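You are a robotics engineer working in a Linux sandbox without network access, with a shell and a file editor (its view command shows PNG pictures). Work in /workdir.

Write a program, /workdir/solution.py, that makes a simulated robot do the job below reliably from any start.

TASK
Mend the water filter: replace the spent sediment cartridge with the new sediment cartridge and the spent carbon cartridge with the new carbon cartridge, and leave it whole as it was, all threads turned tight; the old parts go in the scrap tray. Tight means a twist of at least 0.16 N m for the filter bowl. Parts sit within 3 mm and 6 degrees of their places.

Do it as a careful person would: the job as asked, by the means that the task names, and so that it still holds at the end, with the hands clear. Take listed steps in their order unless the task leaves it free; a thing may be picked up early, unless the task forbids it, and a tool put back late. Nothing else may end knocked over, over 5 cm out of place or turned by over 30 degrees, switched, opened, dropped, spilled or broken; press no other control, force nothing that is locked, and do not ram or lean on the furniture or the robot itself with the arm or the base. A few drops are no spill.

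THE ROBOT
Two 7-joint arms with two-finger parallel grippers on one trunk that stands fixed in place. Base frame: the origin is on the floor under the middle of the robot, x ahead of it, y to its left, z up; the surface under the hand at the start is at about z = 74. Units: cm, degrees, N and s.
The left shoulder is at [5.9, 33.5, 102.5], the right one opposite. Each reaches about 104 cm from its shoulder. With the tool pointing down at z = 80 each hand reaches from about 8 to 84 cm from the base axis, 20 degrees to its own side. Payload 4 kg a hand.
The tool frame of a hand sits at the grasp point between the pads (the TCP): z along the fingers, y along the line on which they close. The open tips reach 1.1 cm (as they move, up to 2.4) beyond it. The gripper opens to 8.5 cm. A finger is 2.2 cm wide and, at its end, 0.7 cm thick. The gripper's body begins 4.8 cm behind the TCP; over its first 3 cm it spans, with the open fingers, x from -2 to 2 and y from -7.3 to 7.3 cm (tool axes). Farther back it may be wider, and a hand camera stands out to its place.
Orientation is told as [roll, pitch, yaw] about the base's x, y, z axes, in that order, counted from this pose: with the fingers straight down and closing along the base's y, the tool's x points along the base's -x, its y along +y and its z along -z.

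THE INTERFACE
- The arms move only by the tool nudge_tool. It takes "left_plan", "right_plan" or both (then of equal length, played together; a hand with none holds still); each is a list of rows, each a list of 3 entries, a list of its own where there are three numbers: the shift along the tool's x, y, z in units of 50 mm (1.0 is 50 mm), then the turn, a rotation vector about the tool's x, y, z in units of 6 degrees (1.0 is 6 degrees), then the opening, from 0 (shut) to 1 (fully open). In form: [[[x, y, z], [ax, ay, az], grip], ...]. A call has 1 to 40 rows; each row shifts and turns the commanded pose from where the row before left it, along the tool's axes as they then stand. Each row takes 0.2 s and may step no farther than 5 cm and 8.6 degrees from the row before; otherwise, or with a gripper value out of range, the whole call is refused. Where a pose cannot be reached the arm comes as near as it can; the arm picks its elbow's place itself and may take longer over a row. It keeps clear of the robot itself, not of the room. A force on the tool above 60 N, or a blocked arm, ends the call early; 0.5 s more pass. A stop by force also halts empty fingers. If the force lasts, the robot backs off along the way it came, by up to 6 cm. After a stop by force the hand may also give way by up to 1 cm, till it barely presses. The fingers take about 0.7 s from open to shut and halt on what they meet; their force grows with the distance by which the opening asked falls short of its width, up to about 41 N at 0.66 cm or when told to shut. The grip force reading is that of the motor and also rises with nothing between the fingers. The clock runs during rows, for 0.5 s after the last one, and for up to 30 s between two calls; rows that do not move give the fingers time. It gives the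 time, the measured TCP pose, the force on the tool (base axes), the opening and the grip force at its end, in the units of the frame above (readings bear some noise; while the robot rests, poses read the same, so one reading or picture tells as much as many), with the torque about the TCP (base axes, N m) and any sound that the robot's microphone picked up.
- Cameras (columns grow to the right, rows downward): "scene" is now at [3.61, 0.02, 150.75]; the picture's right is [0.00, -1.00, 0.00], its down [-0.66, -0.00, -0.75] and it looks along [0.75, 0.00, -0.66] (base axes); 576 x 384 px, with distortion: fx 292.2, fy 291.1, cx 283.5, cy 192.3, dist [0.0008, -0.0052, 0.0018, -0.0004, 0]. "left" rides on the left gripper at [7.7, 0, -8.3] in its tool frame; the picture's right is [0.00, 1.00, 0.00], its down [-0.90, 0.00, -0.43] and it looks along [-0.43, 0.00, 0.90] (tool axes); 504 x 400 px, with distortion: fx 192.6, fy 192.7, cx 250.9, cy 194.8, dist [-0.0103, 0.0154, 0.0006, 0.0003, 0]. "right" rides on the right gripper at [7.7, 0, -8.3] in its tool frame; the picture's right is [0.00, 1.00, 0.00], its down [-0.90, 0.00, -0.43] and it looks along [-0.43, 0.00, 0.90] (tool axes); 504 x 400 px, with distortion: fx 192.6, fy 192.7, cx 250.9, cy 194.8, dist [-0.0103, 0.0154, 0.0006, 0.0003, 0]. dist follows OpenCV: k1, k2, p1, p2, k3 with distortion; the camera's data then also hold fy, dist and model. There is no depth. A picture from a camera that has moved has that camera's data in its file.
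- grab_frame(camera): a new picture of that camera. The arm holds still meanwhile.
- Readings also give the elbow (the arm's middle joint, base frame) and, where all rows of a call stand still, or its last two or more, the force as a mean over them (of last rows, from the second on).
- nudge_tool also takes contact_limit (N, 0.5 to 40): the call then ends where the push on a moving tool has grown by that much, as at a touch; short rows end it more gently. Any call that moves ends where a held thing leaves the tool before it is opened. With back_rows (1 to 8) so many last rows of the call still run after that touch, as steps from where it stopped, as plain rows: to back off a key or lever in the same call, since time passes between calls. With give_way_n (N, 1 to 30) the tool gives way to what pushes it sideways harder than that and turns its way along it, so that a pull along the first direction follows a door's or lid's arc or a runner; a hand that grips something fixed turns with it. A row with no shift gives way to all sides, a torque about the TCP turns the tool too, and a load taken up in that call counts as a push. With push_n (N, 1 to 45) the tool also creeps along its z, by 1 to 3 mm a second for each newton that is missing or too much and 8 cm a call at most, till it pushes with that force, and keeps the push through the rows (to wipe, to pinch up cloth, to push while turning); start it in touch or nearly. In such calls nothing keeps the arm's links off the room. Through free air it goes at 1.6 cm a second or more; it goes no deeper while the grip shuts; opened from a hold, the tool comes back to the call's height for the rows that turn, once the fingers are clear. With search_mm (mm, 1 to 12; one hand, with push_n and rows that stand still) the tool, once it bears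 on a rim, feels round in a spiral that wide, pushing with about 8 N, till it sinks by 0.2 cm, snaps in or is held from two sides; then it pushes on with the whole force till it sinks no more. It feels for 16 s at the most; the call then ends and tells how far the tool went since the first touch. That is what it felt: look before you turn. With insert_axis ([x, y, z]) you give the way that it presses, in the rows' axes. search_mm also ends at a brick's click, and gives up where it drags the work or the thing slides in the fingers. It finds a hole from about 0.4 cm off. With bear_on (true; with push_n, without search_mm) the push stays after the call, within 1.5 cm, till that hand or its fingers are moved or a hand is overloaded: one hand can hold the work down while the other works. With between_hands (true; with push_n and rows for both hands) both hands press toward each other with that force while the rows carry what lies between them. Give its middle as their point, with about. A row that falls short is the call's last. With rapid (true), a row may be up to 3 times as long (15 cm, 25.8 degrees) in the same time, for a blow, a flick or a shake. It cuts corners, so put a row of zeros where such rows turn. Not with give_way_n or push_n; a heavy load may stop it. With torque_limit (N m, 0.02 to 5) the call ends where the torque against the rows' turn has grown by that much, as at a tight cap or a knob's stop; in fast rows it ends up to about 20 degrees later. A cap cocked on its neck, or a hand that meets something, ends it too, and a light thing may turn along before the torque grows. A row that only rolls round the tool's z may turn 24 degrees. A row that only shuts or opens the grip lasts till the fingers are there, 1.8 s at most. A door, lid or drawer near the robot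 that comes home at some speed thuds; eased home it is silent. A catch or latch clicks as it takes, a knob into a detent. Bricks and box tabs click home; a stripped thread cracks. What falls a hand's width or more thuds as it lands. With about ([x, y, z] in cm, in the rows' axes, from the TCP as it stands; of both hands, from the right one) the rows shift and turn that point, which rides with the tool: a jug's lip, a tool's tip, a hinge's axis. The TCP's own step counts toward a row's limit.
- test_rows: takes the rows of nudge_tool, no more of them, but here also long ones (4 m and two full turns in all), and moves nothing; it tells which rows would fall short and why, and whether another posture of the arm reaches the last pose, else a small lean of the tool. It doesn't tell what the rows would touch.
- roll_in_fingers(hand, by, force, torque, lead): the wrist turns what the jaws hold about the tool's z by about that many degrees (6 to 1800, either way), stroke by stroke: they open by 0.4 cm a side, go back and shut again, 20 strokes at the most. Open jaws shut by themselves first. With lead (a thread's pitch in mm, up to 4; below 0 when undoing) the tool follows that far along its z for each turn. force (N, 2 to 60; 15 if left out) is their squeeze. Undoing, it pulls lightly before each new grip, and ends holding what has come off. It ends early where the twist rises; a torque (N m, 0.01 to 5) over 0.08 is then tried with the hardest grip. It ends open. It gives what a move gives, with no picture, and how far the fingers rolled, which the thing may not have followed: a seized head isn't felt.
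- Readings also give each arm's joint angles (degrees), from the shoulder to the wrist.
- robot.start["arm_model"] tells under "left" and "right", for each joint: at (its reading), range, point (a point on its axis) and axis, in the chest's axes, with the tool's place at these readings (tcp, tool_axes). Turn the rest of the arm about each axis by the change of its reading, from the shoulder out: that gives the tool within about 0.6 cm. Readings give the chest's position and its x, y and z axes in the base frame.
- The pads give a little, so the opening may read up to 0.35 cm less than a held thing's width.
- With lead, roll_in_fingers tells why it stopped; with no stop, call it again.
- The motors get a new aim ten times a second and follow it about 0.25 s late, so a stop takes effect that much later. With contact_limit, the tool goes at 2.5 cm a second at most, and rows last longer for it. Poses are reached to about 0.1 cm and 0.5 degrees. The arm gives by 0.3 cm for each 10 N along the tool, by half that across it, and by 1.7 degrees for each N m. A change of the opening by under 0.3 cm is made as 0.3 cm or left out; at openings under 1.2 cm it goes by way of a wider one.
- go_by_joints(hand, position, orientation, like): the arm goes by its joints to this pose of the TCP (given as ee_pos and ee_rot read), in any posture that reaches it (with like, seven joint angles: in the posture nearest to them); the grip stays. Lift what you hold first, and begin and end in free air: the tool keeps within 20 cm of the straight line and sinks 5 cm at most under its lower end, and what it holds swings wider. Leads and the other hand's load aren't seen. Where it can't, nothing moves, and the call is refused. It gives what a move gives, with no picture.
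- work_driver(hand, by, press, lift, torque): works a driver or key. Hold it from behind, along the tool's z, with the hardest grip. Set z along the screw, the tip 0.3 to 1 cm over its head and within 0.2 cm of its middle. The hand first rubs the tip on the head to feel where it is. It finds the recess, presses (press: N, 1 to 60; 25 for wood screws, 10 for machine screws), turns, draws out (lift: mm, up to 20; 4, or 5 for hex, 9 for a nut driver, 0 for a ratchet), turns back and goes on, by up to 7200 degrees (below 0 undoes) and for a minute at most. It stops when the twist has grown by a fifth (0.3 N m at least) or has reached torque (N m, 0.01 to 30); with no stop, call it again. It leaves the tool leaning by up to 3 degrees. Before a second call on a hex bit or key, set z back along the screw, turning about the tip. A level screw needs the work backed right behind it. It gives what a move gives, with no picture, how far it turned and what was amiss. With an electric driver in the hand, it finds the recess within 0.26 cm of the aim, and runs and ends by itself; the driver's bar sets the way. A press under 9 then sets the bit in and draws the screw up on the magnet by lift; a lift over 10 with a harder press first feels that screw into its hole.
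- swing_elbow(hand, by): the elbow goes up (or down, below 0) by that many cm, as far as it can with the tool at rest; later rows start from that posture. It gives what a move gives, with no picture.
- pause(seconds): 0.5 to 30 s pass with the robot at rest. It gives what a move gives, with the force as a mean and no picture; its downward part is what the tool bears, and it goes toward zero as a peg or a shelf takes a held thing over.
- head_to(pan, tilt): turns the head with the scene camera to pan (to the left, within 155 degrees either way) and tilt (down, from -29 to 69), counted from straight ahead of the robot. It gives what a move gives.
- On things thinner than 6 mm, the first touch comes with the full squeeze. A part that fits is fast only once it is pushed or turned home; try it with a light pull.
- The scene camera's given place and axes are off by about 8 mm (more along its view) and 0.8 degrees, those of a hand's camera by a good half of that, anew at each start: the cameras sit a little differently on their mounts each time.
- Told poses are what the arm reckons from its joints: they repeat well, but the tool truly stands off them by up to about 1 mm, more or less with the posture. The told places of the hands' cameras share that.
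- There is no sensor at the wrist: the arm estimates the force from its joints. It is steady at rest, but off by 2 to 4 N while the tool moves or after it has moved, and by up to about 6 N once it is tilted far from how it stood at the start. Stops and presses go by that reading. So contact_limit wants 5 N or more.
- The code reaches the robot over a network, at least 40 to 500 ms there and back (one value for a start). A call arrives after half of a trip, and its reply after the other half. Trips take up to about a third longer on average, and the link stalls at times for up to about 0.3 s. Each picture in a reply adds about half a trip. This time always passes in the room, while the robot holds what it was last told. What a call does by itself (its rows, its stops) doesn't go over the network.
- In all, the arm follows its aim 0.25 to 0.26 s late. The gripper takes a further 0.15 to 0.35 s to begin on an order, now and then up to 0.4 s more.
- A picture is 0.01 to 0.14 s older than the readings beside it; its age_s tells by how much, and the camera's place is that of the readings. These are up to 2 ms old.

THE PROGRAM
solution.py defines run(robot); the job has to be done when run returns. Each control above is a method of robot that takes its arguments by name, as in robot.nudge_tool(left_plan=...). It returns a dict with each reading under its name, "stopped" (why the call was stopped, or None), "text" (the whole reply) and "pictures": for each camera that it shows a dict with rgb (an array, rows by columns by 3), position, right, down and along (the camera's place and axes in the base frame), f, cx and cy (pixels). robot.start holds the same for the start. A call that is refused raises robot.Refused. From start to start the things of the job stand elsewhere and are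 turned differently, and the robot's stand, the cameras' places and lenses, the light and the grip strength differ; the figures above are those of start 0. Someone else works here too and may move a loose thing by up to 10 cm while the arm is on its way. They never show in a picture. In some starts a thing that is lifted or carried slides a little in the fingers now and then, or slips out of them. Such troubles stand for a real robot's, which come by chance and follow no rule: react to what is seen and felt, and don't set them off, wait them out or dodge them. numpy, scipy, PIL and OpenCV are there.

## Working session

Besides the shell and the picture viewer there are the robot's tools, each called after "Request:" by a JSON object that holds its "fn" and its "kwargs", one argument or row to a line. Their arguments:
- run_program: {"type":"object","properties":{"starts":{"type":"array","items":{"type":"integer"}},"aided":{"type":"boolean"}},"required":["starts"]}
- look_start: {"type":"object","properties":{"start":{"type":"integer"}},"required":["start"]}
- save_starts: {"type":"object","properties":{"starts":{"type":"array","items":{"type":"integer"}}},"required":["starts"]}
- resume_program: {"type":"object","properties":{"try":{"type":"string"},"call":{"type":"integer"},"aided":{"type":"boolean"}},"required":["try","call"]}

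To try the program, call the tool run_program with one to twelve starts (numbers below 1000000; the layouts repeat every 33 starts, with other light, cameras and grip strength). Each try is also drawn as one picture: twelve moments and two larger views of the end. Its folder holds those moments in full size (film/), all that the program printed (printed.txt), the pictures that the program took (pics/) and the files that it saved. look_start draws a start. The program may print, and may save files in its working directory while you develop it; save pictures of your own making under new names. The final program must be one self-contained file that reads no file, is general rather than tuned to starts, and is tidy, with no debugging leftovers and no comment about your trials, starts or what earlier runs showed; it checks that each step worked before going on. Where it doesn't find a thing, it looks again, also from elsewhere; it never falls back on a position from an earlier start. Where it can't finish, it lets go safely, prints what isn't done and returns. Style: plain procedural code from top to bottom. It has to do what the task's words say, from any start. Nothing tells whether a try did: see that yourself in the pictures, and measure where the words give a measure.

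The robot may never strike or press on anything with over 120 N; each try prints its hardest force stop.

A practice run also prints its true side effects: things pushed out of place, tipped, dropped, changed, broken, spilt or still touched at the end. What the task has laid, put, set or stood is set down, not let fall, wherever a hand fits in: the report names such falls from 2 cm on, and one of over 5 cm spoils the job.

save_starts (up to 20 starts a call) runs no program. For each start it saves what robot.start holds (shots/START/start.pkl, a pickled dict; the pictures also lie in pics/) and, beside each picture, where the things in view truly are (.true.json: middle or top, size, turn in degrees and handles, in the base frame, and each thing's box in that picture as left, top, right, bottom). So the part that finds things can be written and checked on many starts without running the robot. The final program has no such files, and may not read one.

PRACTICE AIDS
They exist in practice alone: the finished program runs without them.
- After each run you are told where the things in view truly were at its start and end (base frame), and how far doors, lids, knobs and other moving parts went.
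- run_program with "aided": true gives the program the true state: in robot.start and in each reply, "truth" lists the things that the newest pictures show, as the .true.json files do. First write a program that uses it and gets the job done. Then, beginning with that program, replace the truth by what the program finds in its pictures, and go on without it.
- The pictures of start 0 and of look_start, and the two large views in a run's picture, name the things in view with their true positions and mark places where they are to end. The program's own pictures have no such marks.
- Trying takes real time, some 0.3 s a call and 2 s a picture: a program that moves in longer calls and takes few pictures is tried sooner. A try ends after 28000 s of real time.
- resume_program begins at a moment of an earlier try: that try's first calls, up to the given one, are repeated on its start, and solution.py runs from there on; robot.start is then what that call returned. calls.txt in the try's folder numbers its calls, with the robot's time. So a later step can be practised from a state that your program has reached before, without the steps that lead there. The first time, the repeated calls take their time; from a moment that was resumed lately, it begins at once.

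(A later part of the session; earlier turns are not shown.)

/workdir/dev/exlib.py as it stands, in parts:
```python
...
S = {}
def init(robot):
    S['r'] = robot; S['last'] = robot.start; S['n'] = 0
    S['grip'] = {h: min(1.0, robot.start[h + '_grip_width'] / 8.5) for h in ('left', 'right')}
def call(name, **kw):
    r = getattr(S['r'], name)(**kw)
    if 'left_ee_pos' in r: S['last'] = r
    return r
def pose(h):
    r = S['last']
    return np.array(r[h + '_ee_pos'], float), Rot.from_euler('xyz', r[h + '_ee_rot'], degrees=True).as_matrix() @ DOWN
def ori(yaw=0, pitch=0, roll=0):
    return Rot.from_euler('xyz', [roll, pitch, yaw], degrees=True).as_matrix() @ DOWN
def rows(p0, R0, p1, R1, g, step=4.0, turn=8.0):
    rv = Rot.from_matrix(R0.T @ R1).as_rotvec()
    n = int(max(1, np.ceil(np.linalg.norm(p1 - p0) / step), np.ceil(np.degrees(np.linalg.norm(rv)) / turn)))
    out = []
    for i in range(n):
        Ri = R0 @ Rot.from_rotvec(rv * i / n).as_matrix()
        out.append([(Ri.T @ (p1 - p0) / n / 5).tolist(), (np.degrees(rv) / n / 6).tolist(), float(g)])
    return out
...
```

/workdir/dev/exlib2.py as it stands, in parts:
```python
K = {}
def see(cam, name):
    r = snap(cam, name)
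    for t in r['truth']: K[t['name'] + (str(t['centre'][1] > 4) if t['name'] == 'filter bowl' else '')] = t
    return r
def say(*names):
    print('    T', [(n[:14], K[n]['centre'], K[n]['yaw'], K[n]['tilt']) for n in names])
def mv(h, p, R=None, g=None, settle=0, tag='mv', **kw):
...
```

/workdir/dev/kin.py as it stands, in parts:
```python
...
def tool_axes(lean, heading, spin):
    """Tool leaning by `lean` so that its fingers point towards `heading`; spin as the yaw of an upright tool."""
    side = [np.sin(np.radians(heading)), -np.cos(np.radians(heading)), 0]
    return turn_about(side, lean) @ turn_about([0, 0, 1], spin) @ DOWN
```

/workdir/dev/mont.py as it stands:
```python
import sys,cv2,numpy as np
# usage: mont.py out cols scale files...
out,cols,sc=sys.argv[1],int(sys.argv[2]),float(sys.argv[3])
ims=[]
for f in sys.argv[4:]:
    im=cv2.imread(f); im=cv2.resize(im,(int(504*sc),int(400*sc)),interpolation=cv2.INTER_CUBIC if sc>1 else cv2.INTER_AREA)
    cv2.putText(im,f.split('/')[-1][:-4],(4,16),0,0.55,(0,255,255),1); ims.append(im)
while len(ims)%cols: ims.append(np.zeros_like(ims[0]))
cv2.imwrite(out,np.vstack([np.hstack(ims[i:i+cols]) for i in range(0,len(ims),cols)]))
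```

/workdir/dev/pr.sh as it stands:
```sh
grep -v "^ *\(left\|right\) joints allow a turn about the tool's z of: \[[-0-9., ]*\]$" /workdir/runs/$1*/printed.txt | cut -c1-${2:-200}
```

```bash
cd /workdir; bash dev/pr.sh 010 130 | grep -v "^ *$" | sed 's/ T \[[-0-9., ]*\] w/ w/' | tail -42
```

```text
gj t 163.5 [51.79, 8.84, 105.08] [-0.1, 45.0, -144.9] F [0.6, 2.9, -4.8] w 3.12 J7 -9.2 
     want [ 65.  19.  24. 102.  -3.  16.  -7.] got [62.7, 18.4, 21.9, 102.1, -0.4, 16.0, -9.2] 
mv t 164.7 [51.75, 8.84, 97.03] [0.0, 45.0, -145.4] F [-0.8, 2.1, -3.6] w 5.11 J7 -9.8 
mv t 165.8 [51.75, 8.9, 91.07] [0.0, 44.9, -144.7] F [-1.6, 2.3, -2.6] w 5.11 J7 -10.1 
grip t 167.4 [51.72, 8.88, 91.06] [0.0, 44.9, -144.7] F [1.2, 1.5, -3.6] w 0.0 J7 -10.1 
    T [('new sediment c', [53.8, 7.9, 82.7], -30.0, 24)]
mv t 169.8 [51.73, 8.91, 108.96] [0.0, 45.0, -145.1] F [-1.3, 0.2, -3.7] w 0.0 J7 -8.5 
gj t 175.2 [53.44, 9.36, 93.92] [0.0, -45.0, 30.0] F [-1.7, 0.9, -3.9] w 0.0 J7 77.4 
     want [ 65.  31.  25. 108.  78.   0.  83.] got [66.4, 31.6, 26.9, 107.8, 83.8, -0.7, 77.4] 
    T [('new sediment c', [53.8, 7.9, 82.7], -30.0, 24), ('filter manifol', [51.6, 8.6, 77.1], -90.0, 0)]
off [-0.36  1.46 11.22]
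mv t 177.4 [53.08, 10.82, 96.71] [0.1, -45.0, 30.0] F [-0.6, 1.3, -4.9] w 0.0 J7 97.4 
    T [('new sediment c', [53.8, 7.9, 82.7], -30.0, 24)]
mv t 180.7 [53.18, 10.84, 93.6] [0.1, -45.0, 30.0] F [-1.4, 1.6, -2.5] w 0.0 J7 78.3 
    T [('new sediment c', [53.8, 7.9, 82.7], -30.0, 24), ('filter manifol', [51.6, 8.6, 77.1], -90.0, 0)]
mv t 182.6 [53.09, 10.79, 96.23] [0.1, -45.0, 30.0] F [0.7, -0.2, -4.4] w 0.0 J7 93.7 
mv t 183.3 [53.23, 10.9, 96.75] [0.1, -45.0, 29.9] F [-1.5, 1.5, -4.3] w 0.0 J7 96.5 
    T [('new sediment c', [53.8, 7.9, 82.7], -30.0, 24)]
mv t 186.7 [53.29, 10.86, 93.55] [0.0, -45.0, 30.0] F [-0.5, 1.0, -3.0] w 0.0 J7 76.4 
    T [('new sediment c', [53.8, 7.9, 82.7], -30.0, 24), ('filter manifol', [51.6, 8.6, 77.1], -90.0, 0)]
mv t 187.8 [53.25, 10.9, 96.16] [0.1, -45.0, 29.9] F [-1.4, 2.9, -6.2] w 0.0 J7 92.9 
mv t 188.5 [53.12, 10.99, 96.76] [0.1, -45.0, 29.9] F [-1.0, 1.6, -5.2] w 0.0 J7 95.0 
    T [('new sediment c', [53.8, 7.9, 82.7], -30.0, 24)]
mv t 191.9 [53.07, 10.99, 93.62] [0.1, -45.0, 30.0] F [-0.2, 2.5, -5.4] w 0.0 J7 76.0 
    T [('new sediment c', [53.8, 7.9, 82.7], -30.0, 24), ('filter manifol', [51.6, 8.6, 77.1], -90.0, 0)]
mv t 192.9 [53.06, 11.0, 96.19] [0.1, -45.0, 30.0] F [-2.0, 2.4, -5.2] w 0.0 J7 91.1 
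mv t 195.2 [53.4, 10.85, 96.74] [0.0, -45.1, 30.0] F [1.1, 1.5, -3.4] w 0.0 J7 93.7 
    T [('new sediment c', [53.8, 7.9, 82.7], -30.0, 24)]
mv t 198.6 [53.29, 10.84, 93.55] [0.0, -45.1, 30.0] F [-0.2, 2.6, -3.2] w 0.0 J7 74.6 
    T [('new sediment c', [53.8, 7.9, 82.7], -30.0, 24), ('filter manifol', [51.6, 8.6, 77.1], -90.0, 0)]
mv t 199.6 [53.29, 10.79, 96.09] [0.0, -45.1, 30.0] F [-2.0, 0.9, -4.9] w 0.0 J7 89.2 
mv t 200.4 [53.12, 10.52, 96.75] [0.1, -45.1, 30.0] F [-1.0, 1.7, -2.5] w 0.0 J7 91.4 
    T [('new sediment c', [53.8, 7.9, 82.7], -30.0, 24)]
mv t 203.7 [53.13, 10.51, 93.64] [0.0, -45.1, 30.0] F [0.0, 1.4, -4.7] w 0.0 J7 74.1 
    T [('new sediment c', [53.8, 7.9, 82.7], -30.0, 24), ('filter manifol', [51.6, 8.6, 77.1], -90.0, 0)]
mv t 204.7 [53.08, 10.52, 96.23] [0.1, -45.1, 30.0] F [-1.8, 2.2, -3.5] w 0.0 J7 87.8 
mv t 205.5 [52.58, 10.86, 96.68] [0.1, -45.0, 29.4] F [-1.1, 2.5, -5.1] w 0.0 J7 89.2 
    T [('new sediment c', [53.8, 7.9, 82.7], -30.0, 24)]
mv t 208.8 [52.67, 10.8, 93.65] [0.0, -45.0, 29.5] F [-2.4, 2.4, -2.7] w 0.0 J7 75.0 
    T [('new sediment c', [53.8, 7.9, 82.7], -30.0, 24), ('filter manifol', [51.6, 8.6, 77.1], -90.0, 0)]
mv t 209.8 [52.59, 10.82, 96.21] [0.0, -45.0, 29.5] F [0.7, 3.7, -6.1] w 0.0 J7 86.6 
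real 57.14140462875366
```

```bash
cd /workdir; bash dev/pr.sh 010 200 | grep -v "^ *$" | head -4; python3 - <<'E'
import pickle
for f in ('runs/009_start4/c17','runs/009_start4/c18','runs/009_start4/c19','runs/010_start4/x','runs/010_start4/f0'):
    d=pickle.load(open(f+'.pkl','rb'))
    print(f,[(t['name'][:10],t.get('centre'),t['yaw'],t.get('tilt')) for t in d['truth'] if 'new sed' in t['name'] or 'manif' in t['name']])
E
cd runs; python3 ../dev/mont.py /workdir/m1.png 3 1.0 009*/c19.png 010*/x.png 010*/f0.png
```

```text
mv t 153.9 [50.08, -0.02, 98.01] [-0.3, -45.0, 70.3] F [-2.3, 3.0, -4.6] T [0.06, -0.27, -0.38] w 3.12 J7 168.1 
gj t 163.5 [51.79, 8.84, 105.08] [-0.1, 45.0, -144.9] F [0.6, 2.9, -4.8] T [-0.02, -0.19, -0.35] w 3.12 J7 -9.2 
     want [ 65.  19.  24. 102.  -3.  16.  -7.] got [62.7, 18.4, 21.9, 102.1, -0.4, 16.0, -9.2] 
mv t 164.7 [51.75, 8.84, 97.03] [0.0, 45.0, -145.4] F [-0.8, 2.1, -3.6] T [-0.08, -0.21, -0.13] w 5.11 J7 -9.8 
runs/009_start4/c17 [('filter man', [54.0, 3.9, 77.1], -84.0, 0), ('new sedime', [54.0, -25.3, 75.5], -44.0, 90)]
runs/009_start4/c18 [('filter man', [54.0, 3.9, 77.1], -84.0, 0), ('new sedime', [54.0, -25.3, 75.5], -44.0, 90)]
runs/009_start4/c19 [('filter man', [54.0, 3.9, 77.1], -84.0, 0), ('new sedime', [54.0, -25.3, 75.5], -44.0, 90)]
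runs/010_start4/x [('filter man', [51.6, 8.6, 77.1], -90.0, 0), ('new sedime', [53.8, 10.3, 89.9], -55.0, 1)]
runs/010_start4/f0 [('filter man', [51.6, 8.6, 77.1], -90.0, 0), ('new sedime', [53.8, 7.9, 82.7], -30.0, 24)]
```

View /workdir/m1.png

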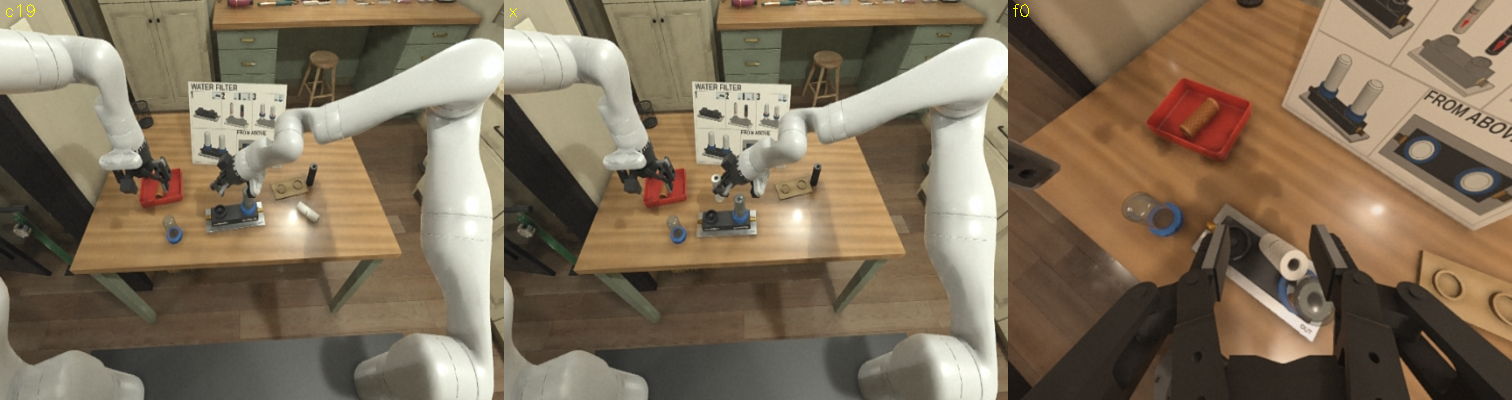

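```bash
cd /workdir/dev
cat > e8.py <<'E'
def run(robot):
    init(robot); h = 'right'; t0 = time.time(); see('scene', 'x')
    say('new sediment cartridge', 'filter manifold')
    if robot.start['right_grip_width'] < 2: return
    S['grip'][h] = 0
    R = tool_axes(45, 30, 30)
    mv(h, [50, 12, 96], R, settle=1)
    for i, d in enumerate(([0, 0], [0.15, 0], [0, 0.15], [0.25, 0], [0, -0.35], [-0.5, 0])):
        see(h, 'f%d' % i)
        m = K['filter manifold']; a = np.radians(m['yaw']); s = np.array(m['centre'][:2]) - 5.5 * np.array([np.cos(a), np.sin(a)])
        off = pose(h)[0] - K['new sediment cartridge']['centre']; print('off', off, 's', s, 'd', d)
        p = np.array([s[0] + d[0], s[1] + d[1], 82.9]) + off
        mv(h, p + [0, 0, 2.6], R, settle=3); see(h, 'g%d' % i); say('new sediment cartridge')
        mv(h, p - [0, 0, 0.5], step=0.25, contact_limit=8); see(h, 'h%d' % i); say('new sediment cartridge', 'filter manifold')
        p0, R0 = pose(h); mv(h, p0 + [0, 0, 2.6])
    print('real', time.time() - t0)
    for i in range(40): print(' ' * 90)
E
cat exlib.py kin.py exlib2.py e8.py > ../solution.py
```

```text
(no output)
```

Request:
{"fn": "resume_program", "kwargs": {
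  "try": "runs/009_start4",
  "call": 71,
  "aided": true
}}

```text
start 4: the program ran to its end; ended at 195 s after 51 calls; force stops 0; side effects: tf sediment is still touched; picture: runs/011_start4/film.png
truly, at the start (base frame, cm): filter manifold middle [54.0, 3.9, 77.1], turned -84.0 degrees; new sediment cartridge middle [58.9, -31.9, 75.5], turned 129.0 degrees; new carbon cartridge middle [68.2, -29.3, 78.5], turned 147.0 degrees; filter bowl middle [53.5, 9.4, 83.5], turned -84.0 degrees; filter bowl middle [54.5, -1.5, 83.5], turned -84.0 degrees; spent sediment cartridge middle [53.5, 9.4, 82.9], turned -84.0 degrees; spent carbon cartridge middle [54.5, -1.5, 82.9], turned -84.0 degrees; scrap top [67.8, 35.3, 74.4], turned -81.0 degrees; cartridge board middle [66.1, -20.0, 74.7], turned -78.0 degrees
truly, at the end (base frame, cm): filter manifold middle [51.6, 8.6, 77.1], turned -90.0 degrees; new sediment cartridge middle [51.1, 14.1, 87.4], turned -92.0 degrees; filter bowl middle [48.0, 26.9, 78.9], turned 24.0 degrees; filter bowl middle [51.6, 3.1, 83.5], turned -90.0 degrees; spent sediment cartridge middle [67.8, 35.6, 75.9], turned 90.0 degrees; spent carbon cartridge middle [51.6, 3.1, 82.9], turned -90.0 degrees; scrap top [67.9, 35.3, 74.4], turned -81.0 degrees; scrap tray middle [67.9, 35.3, 75.7], turned -81.0 degrees; water filter leaflet middle [88.5, 2.0, 87.3], turned -97.0 degrees; cartridge board middle [66.1, -20.0, 74.7], turned -78.0 degrees
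```

```bash
cd /workdir; bash dev/pr.sh 011 130 | grep -v "^ *$" | sed 's/ T \[[-0-9., ]*\] w/ w/' | tail -42
```

```text
    T [('new sediment c', [53.8, 10.3, 89.9], -55.0, 1), ('filter manifol', [51.6, 8.6, 77.1], -90.0, 0)]
mv t 154.5 [49.97, 11.98, 96.01] [0.3, -45.2, 30.2] F [-2.4, 1.6, -6.0] w 3.08 J7 122.0 
off [-0.83 -0.42  2.11] s [51.6 14.1] d [0, 0]
mv t 158.2 [50.75, 13.74, 87.68] [-0.3, -44.8, 30.1] F [-0.8, 0.9, -4.6] w 3.08 J7 116.6 
    T [('new sediment c', [51.6, 14.2, 85.6], -92.0, 1)]
mv t 161.5 [50.75, 13.75, 84.98] [-0.1, -45.0, 30.0] F [-2.7, 0.1, 1.8] w 3.08 J7 115.8 
    T [('new sediment c', [51.6, 14.2, 82.9], -92.0, 1), ('filter manifol', [51.6, 8.6, 77.1], -90.0, 0)]
mv t 162.5 [50.74, 13.76, 87.14] [-0.3, -44.8, 30.1] F [-1.9, 1.7, -4.3] w 3.08 J7 116.0 
off [-0.86 -0.44  2.04] s [51.6 14.1] d [0.15, 0]
mv t 163.4 [50.92, 13.65, 87.49] [0.4, -45.0, 29.7] F [0.2, 3.2, -4.6] w 3.08 J7 116.0 
    T [('new sediment c', [51.7, 14.1, 85.4], -92.0, 1)]
mv t 167.0 [50.81, 13.59, 84.98] [0.4, -45.1, 29.7] F [-1.1, 3.3, -0.9] w 3.08 J7 115.4 stopped in row 13 (
    T [('new sediment c', [51.7, 14.0, 82.9], -92.0, 1), ('filter manifol', [51.6, 8.6, 77.1], -90.0, 0)]
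mv t 168.1 [50.88, 13.58, 87.55] [-0.1, -45.3, 30.4] F [-1.4, 0.2, -4.0] w 3.08 J7 115.7 
off [-0.82 -0.52  2.05] s [51.6 14.1] d [0, 0.15]
mv t 171.6 [50.8, 13.65, 87.55] [0.1, -45.2, 29.8] F [-1.6, 2.4, -4.1] w 3.08 J7 115.3 
    T [('new sediment c', [51.6, 14.1, 85.5], -92.0, 0)]
mv t 174.9 [50.74, 13.72, 84.97] [0.0, -45.3, 29.9] F [0.1, -0.2, -3.7] w 3.08 J7 114.6 stopped in row 13 (ri
    T [('new sediment c', [51.6, 14.2, 82.9], -92.0, 1), ('filter manifol', [51.6, 8.6, 77.1], -90.0, 0)]
mv t 175.9 [50.72, 13.83, 87.56] [0.1, -45.3, 29.8] F [-0.3, 2.4, -3.8] w 3.08 J7 114.7 
off [-0.78 -0.47  2.06] s [51.6 14.1] d [0.25, 0]
mv t 178.4 [51.03, 13.63, 87.6] [0.0, -44.8, 30.3] F [0.9, 0.7, -5.4] w 3.08 J7 114.9 
    T [('new sediment c', [51.9, 14.1, 85.5], -92.0, 1)]
mv t 180.7 [50.9, 13.66, 86.37] [0.1, -44.7, 30.3] F [-4.4, 0.6, -3.2] w 3.08 J7 114.4 stopped in row 8 (ri
    T [('new sediment c', [51.7, 14.1, 84.3], -92.0, 1), ('filter manifol', [51.6, 8.6, 77.1], -90.0, 0)]
mv t 181.8 [50.97, 13.63, 89.06] [-0.1, -44.9, 30.4] F [-0.7, 3.1, -5.4] w 3.08 J7 114.7 
off [-0.83 -0.47  2.06] s [51.6 14.1] d [0, -0.35]
mv t 184.2 [50.8, 13.23, 87.53] [0.5, -45.1, 29.9] F [-0.8, 0.7, -4.3] w 3.08 J7 114.2 
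    T [('new sediment c', [51.6, 13.7, 85.5], -92.0, 1)]
mv t 187.9 [50.77, 13.54, 84.96] [0.8, -45.5, 30.1] F [-1.3, 5.3, -4.2] w 3.08 J7 113.9 stopped in row 13 (
    T [('new sediment c', [51.6, 14.0, 82.9], -91.0, 0), ('filter manifol', [51.6, 8.6, 77.1], -90.0, 0)]
mv t 188.9 [50.82, 13.25, 87.54] [0.1, -45.2, 30.0] F [0.3, 1.6, -3.9] w 3.08 J7 113.7 
off [-0.88 -0.45  2.04] s [51.6 14.1] d [-0.5, 0]
mv t 192.2 [50.14, 13.65, 87.49] [-0.4, -45.0, 29.9] F [-0.9, 0.8, -3.9] w 3.08 J7 113.1 
    T [('new sediment c', [51.0, 14.1, 85.5], -92.0, 1)]
mv t 194.3 [50.25, 13.73, 86.75] [-0.3, -45.3, 29.7] F [-0.8, 1.8, -3.8] w 3.08 J7 112.7 stopped in row 7 (
    T [('new sediment c', [51.1, 14.1, 84.7], -92.0, 1), ('filter manifol', [51.6, 8.6, 77.1], -90.0, 0)]
mv t 195.2 [50.25, 13.65, 89.42] [-0.4, -45.3, 29.8] F [-1.8, 2.1, -4.9] w 3.08 J7 113.0 
real 69.2034842967987
```

```bash
cd /workdir/dev
cat > e9.py <<'E'
def both(pl, Rl, pr, Rr):
    a = rows(*pose('left'), np.array(pl, float), Rl, 1); b = rows(*pose('right'), np.array(pr, float), Rr, 1)
    n = max(len(a), len(b)); z = [[0, 0, 0], [0, 0, 0], 1]
    call('nudge_tool', left_plan=a + [z] * (n - len(a)), right_plan=b + [z] * (n - len(b)))
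def run(robot):
    init(robot); t0 = time.time()
    both([36, 44, 100], ori(20), [36, -46, 100], ori(-20))
    call('head_to', pan=0, tilt=53)
    see('scene', 's0'); see('left', 's1'); see('right', 's2')
    m = np.array(K['filter manifold']['centre'][:2])
    for h, sy in (('left', 33), ('right', -33)):
        d = m - [6, sy]; L = np.linalg.norm(d); az = np.degrees(np.arctan2(d[1], d[0])); d /= L
        p = np.array([6, sy]) + d * min(L, 64)
        for i, k in enumerate((30, 110, 190)):
            R = ori(az + (k if h == 'left' else -k))
            mv(h, [*p, 93], R); see(h, '%s%d' % (h[0], i))
        if h == 'left':
            t = np.array(K['scrap']['top'][:2]) if 'scrap' in K else np.array([65, 30]); d = t - [6, sy]; L = np.linalg.norm(d)
            mv(h, [*(np.array([6, sy]) + d / L * min(L, 66)), 94]); see(h, 'l3'); mv(h, [36, 44, 100])
    for j, n in enumerate(('new sediment cartridge', 'new carbon cartridge')):
        c = np.array(K[n]['centre'][:2]); d = c - [6, -33]; L = np.linalg.norm(d); az = np.degrees(np.arctan2(d[1], d[0]))
        p = np.array([6, -33]) + d / L * min(L - 3, 66)
        for i, k in enumerate((-50, 50) if j else (50, -50)):
            mv('right', [*p, 92], ori(az + 180 + k)); see('right', 'n%d%d' % (j, i))
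    print('real', time.time() - t0, t0)
    for i in range(40): print(' ' * 90)
E
cat exlib.py kin.py exlib2.py e9.py > ../solution.py
```

```text
(no output)
```

Request:
{"fn": "run_program", "kwargs": {
  "starts": [5,15,18,28,31,29,10,16],
  "aided": true
}}

```text
start 5: the program ran to its end; ended at 42 s after 28 calls; force stops 0; side effects: none; picture: runs/012_start5/film.png
truly, at the start (base frame, cm): filter manifold middle [63.9, -2.0, 77.1], turned -71.0 degrees; new sediment cartridge middle [79.9, -6.7, 75.5], turned -73.0 degrees; new carbon cartridge middle [62.3, -23.7, 75.5], turned 97.0 degrees; filter bowl middle [62.1, 3.2, 83.5], turned -71.0 degrees; filter bowl middle [65.6, -7.2, 83.5], turned -71.0 degrees; spent sediment cartridge middle [62.1, 3.2, 82.9], turned -71.0 degrees; spent carbon cartridge middle [65.6, -7.2, 82.9], turned -71.0 degrees; scrap top [78.3, 30.1, 74.4], turned -106.0 degrees
truly, at the end (base frame, cm): filter manifold middle [63.9, -2.0, 77.1], turned -71.0 degrees; new sediment cartridge middle [79.9, -6.7, 75.5], turned -73.0 degrees; new carbon cartridge middle [62.3, -23.7, 75.5], turned 97.0 degrees; filter bowl middle [62.1, 3.2, 83.5], turned -71.0 degrees; filter bowl middle [65.6, -7.2, 83.5], turned -71.0 degrees; spent sediment cartridge middle [62.1, 3.2, 82.9], turned -71.0 degrees; spent carbon cartridge middle [65.6, -7.2, 82.9], turned -71.0 degrees; scrap top [78.3, 30.1, 74.4], turned -106.0 degrees; cartridge board middle [73.6, -25.6, 74.7], turned -77.0 degrees; water filter leaflet middle [97.4, -4.1, 87.3], turned -90.0 degrees

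start 15: the program ran to its end; ended at 45 s after 28 calls; force stops 0; side effects: none; picture: runs/012_start15/film.png
truly, at the start (base frame, cm): filter manifold middle [53.1, 8.1, 77.1], turned -71.0 degrees; new sediment cartridge middle [62.2, -7.5, 75.5], turned 173.0 degrees; new carbon cartridge middle [60.6, -28.1, 79.3], turned 14.0 degrees; filter bowl middle [51.3, 13.3, 83.5], turned -71.0 degrees; filter bowl middle [54.9, 2.9, 83.5], turned -71.0 degrees; spent sediment cartridge middle [51.3, 13.3, 82.9], turned -71.0 degrees; spent carbon cartridge middle [54.9, 2.9, 82.9], turned -71.0 degrees; scrap top [64.7, 36.1, 74.4], turned -87.0 degrees; scrap tray middle [64.7, 36.1, 75.7], turned -87.0 degrees; cartridge board middle [58.0, -21.0, 74.7], turned -90.0 degrees; water filter leaflet middle [82.4, 0.6, 87.3], turned -94.0 degrees
truly, at the end (base frame, cm): filter manifold middle [53.1, 8.1, 77.1], turned -71.0 degrees; new sediment cartridge middle [62.2, -7.5, 75.5], turned 173.0 degrees; new carbon cartridge middle [60.6, -28.1, 79.3], turned 14.0 degrees; filter bowl middle [51.3, 13.3, 83.5], turned -71.0 degrees; filter bowl middle [54.9, 2.9, 83.5], turned -71.0 degrees; spent sediment cartridge middle [51.3, 13.3, 82.9], turned -71.0 degrees; spent carbon cartridge middle [54.9, 2.9, 82.9], turned -71.0 degrees; scrap top [64.7, 36.1, 74.4], turned -87.0 degrees; cartridge board middle [58.0, -21.0, 74.7], turned -90.0 degrees; water filter leaflet middle [82.4, 0.6, 87.3], turned -94.0 degrees; scrap tray middle [64.7, 36.1, 75.7], turned -87.0 degrees

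start 18: the program ran to its end; ended at 44 s after 28 calls; force stops 0; side effects: none; picture: runs/012_start18/film.png
truly, at the start (base frame, cm): filter manifold middle [65.4, -8.6, 77.1], turned -127.0 degrees; new sediment cartridge middle [70.0, -44.8, 78.5], turned -25.0 degrees; new carbon cartridge middle [83.3, -40.0, 75.5], turned -84.0 degrees; filter bowl middle [68.7, -4.2, 83.5], turned -127.0 degrees; filter bowl middle [62.1, -13.0, 83.5], turned -127.0 degrees; spent sediment cartridge middle [68.7, -4.2, 82.9], turned -127.0 degrees; spent carbon cartridge middle [62.1, -13.0, 82.9], turned -127.0 degrees; scrap top [77.0, 17.0, 74.4], turned -90.0 degrees; scrap tray middle [77.0, 17.0, 75.7], turned -90.0 degrees; cartridge board middle [74.0, -34.6, 74.7], turned -87.0 degrees
truly, at the end (base frame, cm): filter manifold middle [65.4, -8.6, 77.1], turned -127.0 degrees; new sediment cartridge middle [70.0, -44.8, 78.5], turned -25.0 degrees; new carbon cartridge middle [83.3, -40.0, 75.5], turned -84.0 degrees; filter bowl middle [68.7, -4.2, 83.5], turned -127.0 degrees; filter bowl middle [62.1, -13.0, 83.5], turned -127.0 degrees; spent sediment cartridge middle [68.7, -4.2, 82.9], turned -127.0 degrees; spent carbon cartridge middle [62.1, -13.0, 82.9], turned -127.0 degrees; scrap top [77.0, 17.0, 74.4], turned -90.0 degrees; cartridge board middle [74.0, -34.6, 74.7], turned -87.0 degrees; water filter leaflet middle [100.1, -9.9, 87.3], turned -77.0 degrees

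start 28: the program ran to its end; ended at 39 s after 28 calls; force stops 0; side effects: none; picture: runs/012_start28/film.png
truly, at the start (base frame, cm): filter manifold middle [55.0, -6.7, 77.1], turned -77.0 degrees; new sediment cartridge middle [55.5, -20.4, 77.4], turned 172.0 degrees; new carbon cartridge middle [67.4, -36.5, 75.5], turned 99.0 degrees; filter bowl middle [53.8, -1.3, 83.5], turned -77.0 degrees; filter bowl middle [56.2, -12.1, 83.5], turned -77.0 degrees; spent sediment cartridge middle [53.8, -1.3, 82.9], turned -77.0 degrees; spent carbon cartridge middle [56.2, -12.1, 82.9], turned -77.0 degrees; scrap top [68.7, 24.1, 74.4], turned -114.0 degrees; cartridge board middle [56.7, -31.6, 74.7], turned -81.0 degrees; scrap tray middle [68.7, 24.1, 75.7], turned -114.0 degrees
truly, at the end (base frame, cm): filter manifold middle [55.0, -6.7, 77.1], turned -77.0 degrees; new sediment cartridge middle [55.5, -20.4, 77.4], turned 172.0 degrees; new carbon cartridge middle [67.4, -36.5, 75.5], turned 99.0 degrees; filter bowl middle [53.8, -1.3, 83.5], turned -77.0 degrees; filter bowl middle [56.2, -12.1, 83.5], turned -77.0 degrees; spent sediment cartridge middle [53.8, -1.3, 82.9], turned -77.0 degrees; spent carbon cartridge middle [56.2, -12.1, 82.9], turned -77.0 degrees; scrap top [68.7, 24.1, 74.4], turned -114.0 degrees; cartridge board middle [56.7, -31.6, 74.7], turned -81.0 degrees; water filter leaflet middle [82.9, -12.7, 87.3], turned -71.0 degrees

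start 31: the program ran to its end; ended at 41 s after 28 calls; force stops 0; side effects: none; picture: runs/012_start31/film.png
truly, at the start (base frame, cm): filter manifold middle [56.4, 5.0, 77.1], turned -92.0 degrees; new sediment cartridge middle [68.1, -12.7, 78.5], turned 168.0 degrees; new carbon cartridge middle [62.9, -24.2, 79.3], turned -84.0 degrees; filter bowl middle [56.6, 10.5, 83.5], turned -92.0 degrees; filter bowl middle [56.3, -0.5, 83.5], turned -92.0 degrees; spent sediment cartridge middle [56.6, 10.5, 82.9], turned -92.0 degrees; spent carbon cartridge middle [56.3, -0.5, 82.9], turned -92.0 degrees; scrap top [67.3, 31.0, 74.4], turned -57.0 degrees; cartridge board middle [62.6, -20.4, 74.7], turned -84.0 degrees; water filter leaflet middle [88.5, -7.3, 87.3], turned -88.0 degrees; scrap tray middle [67.3, 31.0, 75.7], turned -57.0 degrees
truly, at the end (base frame, cm): filter manifold middle [56.4, 5.0, 77.1], turned -92.0 degrees; new sediment cartridge middle [68.1, -12.7, 78.5], turned 168.0 degrees; new carbon cartridge middle [62.9, -24.2, 79.3], turned -84.0 degrees; filter bowl middle [56.6, 10.5, 83.5], turned -92.0 degrees; filter bowl middle [56.3, -0.5, 83.5], turned -92.0 degrees; spent sediment cartridge middle [56.6, 10.5, 82.9], turned -92.0 degrees; spent carbon cartridge middle [56.3, -0.5, 82.9], turned -92.0 degrees; scrap top [67.3, 31.0, 74.4], turned -57.0 degrees; cartridge board middle [62.6, -20.4, 74.7], turned -84.0 degrees; water filter leaflet middle [88.5, -7.3, 87.3], turned -88.0 degrees; scrap tray middle [67.3, 31.0, 75.7], turned -57.0 degrees

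start 29: the program ran to its end; ended at 40 s after 28 calls; force stops 0; side effects: none; picture: runs/012_start29/film.png
truly, at the start (base frame, cm): filter manifold middle [49.0, 1.1, 77.1], turned -73.0 degrees; new sediment cartridge middle [53.6, -22.0, 79.3], turned 44.0 degrees; new carbon cartridge middle [66.3, -23.9, 75.5], turned 107.0 degrees; filter bowl middle [47.3, 6.4, 83.5], turned -73.0 degrees; filter bowl middle [50.6, -4.1, 83.5], turned -73.0 degrees; spent sediment cartridge middle [47.3, 6.4, 82.9], turned -73.0 degrees; spent carbon cartridge middle [50.6, -4.1, 82.9], turned -73.0 degrees; scrap top [63.9, 29.2, 74.4], turned -88.0 degrees; cartridge board middle [57.5, -26.1, 74.7], turned -83.0 degrees; scrap tray middle [63.9, 29.2, 75.7], turned -88.0 degrees; water filter leaflet middle [81.7, -5.3, 87.3], turned -83.0 degrees
truly, at the end (base frame, cm): filter manifold middle [49.0, 1.1, 77.1], turned -73.0 degrees; new sediment cartridge middle [53.6, -22.0, 79.3], turned 44.0 degrees; new carbon cartridge middle [66.3, -23.9, 75.5], turned 107.0 degrees; filter bowl middle [47.3, 6.4, 83.5], turned -73.0 degrees; filter bowl middle [50.6, -4.1, 83.5], turned -73.0 degrees; spent sediment cartridge middle [47.3, 6.4, 82.9], turned -73.0 degrees; spent carbon cartridge middle [50.6, -4.1, 82.9], turned -73.0 degrees; scrap top [63.9, 29.2, 74.4], turned -88.0 degrees; cartridge board middle [57.5, -26.1, 74.7], turned -83.0 degrees; water filter leaflet middle [81.7, -5.3, 87.3], turned -83.0 degrees; scrap tray middle [63.9, 29.2, 75.7], turned -88.0 degrees

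start 10: the program ran to its end; ended at 36 s after 28 calls; force stops 0; side effects: none; picture: runs/012_start10/film.png
truly, at the start (base frame, cm): filter manifold middle [58.0, -12.7, 77.1], turned -121.0 degrees; new sediment cartridge middle [53.4, -30.3, 75.5], turned -90.0 degrees; new carbon cartridge middle [72.0, -38.1, 75.5], turned 93.0 degrees; filter bowl middle [60.9, -8.0, 83.5], turned -121.0 degrees; filter bowl middle [55.2, -17.4, 83.5], turned -121.0 degrees; spent sediment cartridge middle [60.9, -8.0, 82.9], turned -121.0 degrees; spent carbon cartridge middle [55.2, -17.4, 82.9], turned -121.0 degrees; scrap top [67.0, 18.4, 74.4], turned -91.0 degrees; cartridge board middle [63.0, -36.0, 74.7], turned -90.0 degrees; scrap tray middle [67.0, 18.4, 75.7], turned -91.0 degrees
truly, at the end (base frame, cm): filter manifold middle [58.0, -12.7, 77.1], turned -121.0 degrees; new sediment cartridge middle [53.4, -30.3, 75.5], turned -90.0 degrees; new carbon cartridge middle [72.0, -38.1, 75.5], turned 93.0 degrees; filter bowl middle [60.9, -8.0, 83.5], turned -121.0 degrees; filter bowl middle [55.2, -17.4, 83.5], turned -121.0 degrees; spent sediment cartridge middle [60.9, -8.0, 82.9], turned -121.0 degrees; spent carbon cartridge middle [55.2, -17.4, 82.9], turned -121.0 degrees; scrap top [67.0, 18.4, 74.4], turned -91.0 degrees; cartridge board middle [63.0, -36.0, 74.7], turned -90.0 degrees; water filter leaflet middle [90.7, -11.5, 87.3], turned -105.0 degrees

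start 16: the program ran to its end; ended at 49 s after 28 calls; force stops 0; side effects: none; picture: runs/012_start16/film.png
truly, at the start (base frame, cm): filter manifold middle [65.4, 10.3, 77.1], turned -25.0 degrees; new sediment cartridge middle [73.6, -9.6, 79.3], turned -110.0 degrees; new carbon cartridge middle [80.7, -28.5, 75.5], turned 32.0 degrees; filter bowl middle [60.4, 12.6, 83.5], turned -25.0 degrees; filter bowl middle [70.4, 7.9, 83.5], turned -25.0 degrees; spent sediment cartridge middle [60.4, 12.6, 82.9], turned -25.0 degrees; spent carbon cartridge middle [70.4, 7.9, 82.9], turned -25.0 degrees; scrap top [77.6, 39.1, 74.4], turned -103.0 degrees; cartridge board middle [75.4, -15.6, 74.7], turned -105.0 degrees
truly, at the end (base frame, cm): filter manifold middle [65.4, 10.3, 77.1], turned -25.0 degrees; new sediment cartridge middle [73.6, -9.6, 79.3], turned -110.0 degrees; new carbon cartridge middle [80.7, -28.5, 75.5], turned 32.0 degrees; filter bowl middle [60.4, 12.6, 83.5], turned -25.0 degrees; filter bowl middle [70.4, 7.9, 83.5], turned -25.0 degrees; spent sediment cartridge middle [60.4, 12.6, 82.9], turned -25.0 degrees; spent carbon cartridge middle [70.4, 7.9, 82.9], turned -25.0 degrees; scrap top [77.6, 39.1, 74.4], turned -103.0 degrees; cartridge board middle [75.4, -15.6, 74.7], turned -105.0 degrees
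```

```bash
cd /workdir; grep real runs/01[2-9]*/printed.txt
```

```text
runs/012_start10/printed.txt:real 36.534958600997925 1798670786.4377363
runs/012_start15/printed.txt:real 43.0815212726593 1798670782.8956108
runs/012_start16/printed.txt:real 47.91123843193054 1798670759.8380334
runs/012_start18/printed.txt:real 42.831154108047485 1798670785.5120327
runs/012_start28/printed.txt:real 38.667420864105225 1798670759.8030348
runs/012_start29/printed.txt:real 40.8711941242218 1798670786.6748898
runs/012_start31/printed.txt:real 39.85817909240723 1798670757.167514
runs/012_start5/printed.txt:real 40.7768337726593 1798670758.4729385
```

```bash
cd /workdir/runs
python3 ../dev/mont.py /workdir/m1.png 4 0.85 012_start5/{s0,l0,r2,n00}.png 012_start28/{s0,l1,r1,n01}.png 012_start31/{s0,l3,r0,n10}.png
```

```text
(no output)
```

View /workdir/m1.png

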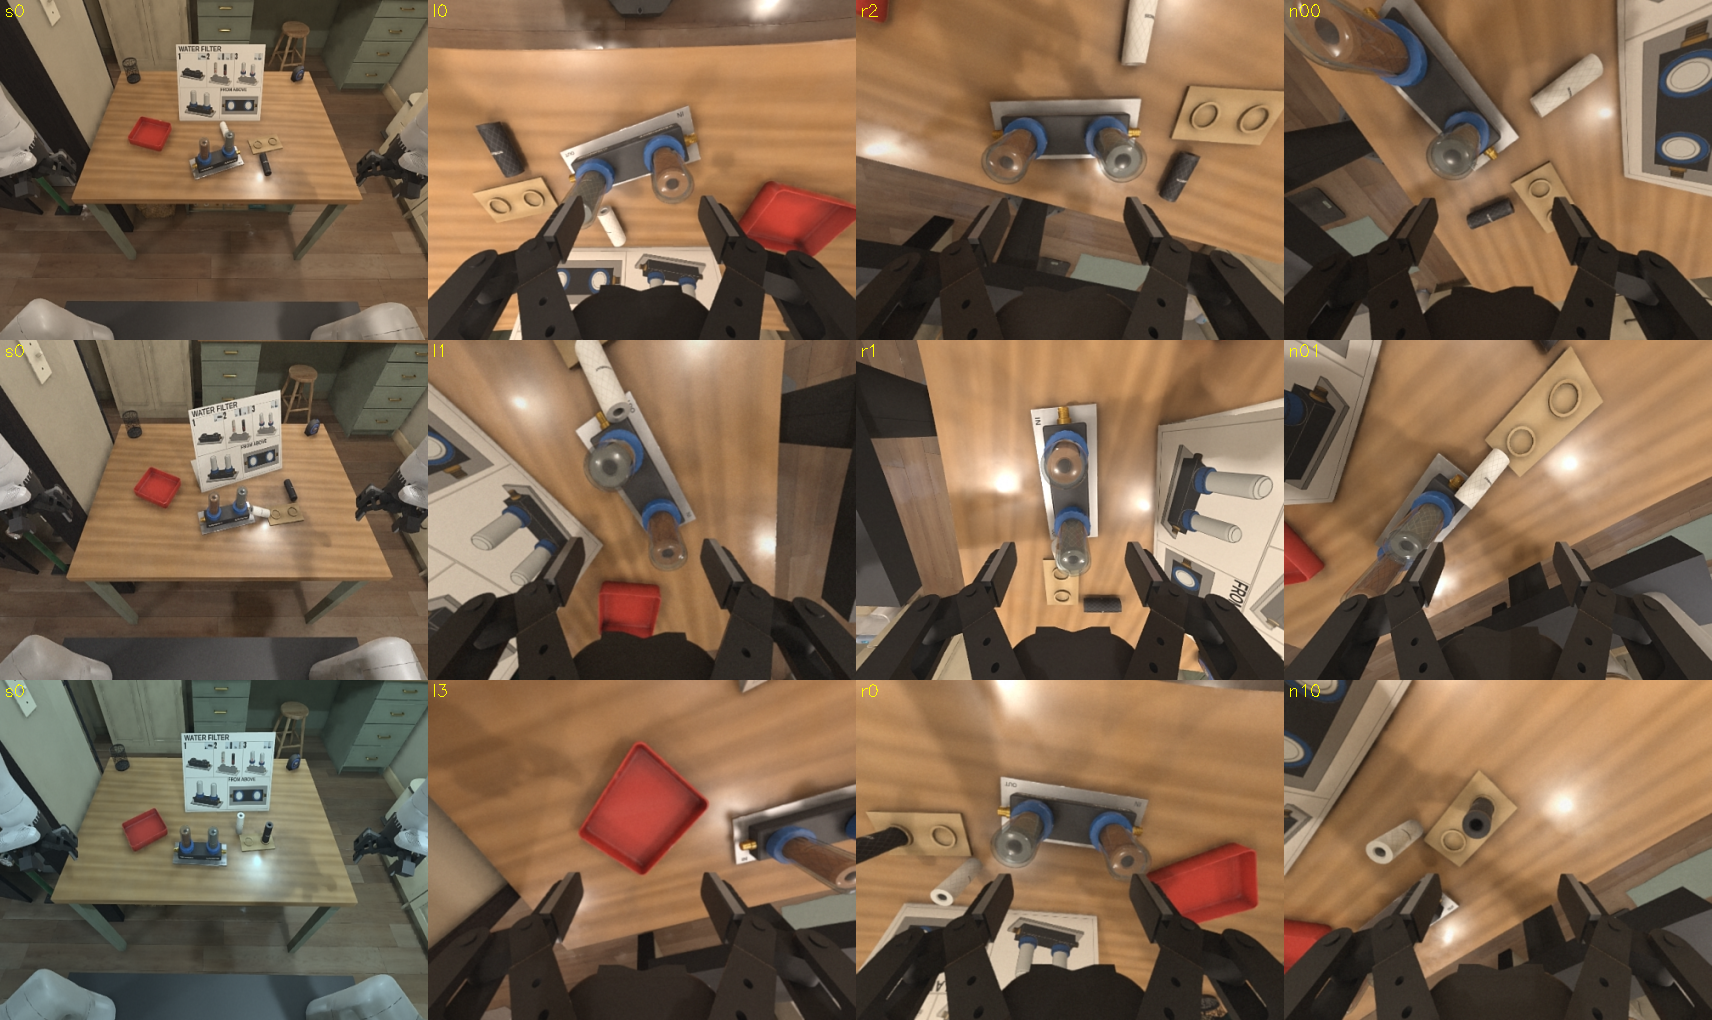

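```bash
cd /workdir/runs; python3 - <<'E'
import cv2,numpy as np
def crop(f,x,y,w,h,s): return cv2.resize(cv2.imread(f)[y:y+h,x:x+w],None,fx=s,fy=s,interpolation=cv2.INTER_CUBIC)
a=crop('003_start0/a3.png',70,165,250,125,3.2)
b=crop('009_start4/c13.png',70,70,250,200,3.2)
c=crop('012_start5/r2.png',130,100,250,125,3.2)
d=crop('009_start4/c12.png',190,70,314,200*314//250,800/314)
d=cv2.resize(d,(800,640))
cv2.imwrite('/workdir/m1.png',np.vstack([np.hstack([a,c]),np.hstack([b,d])]))
E
```

```text
(no output)
```

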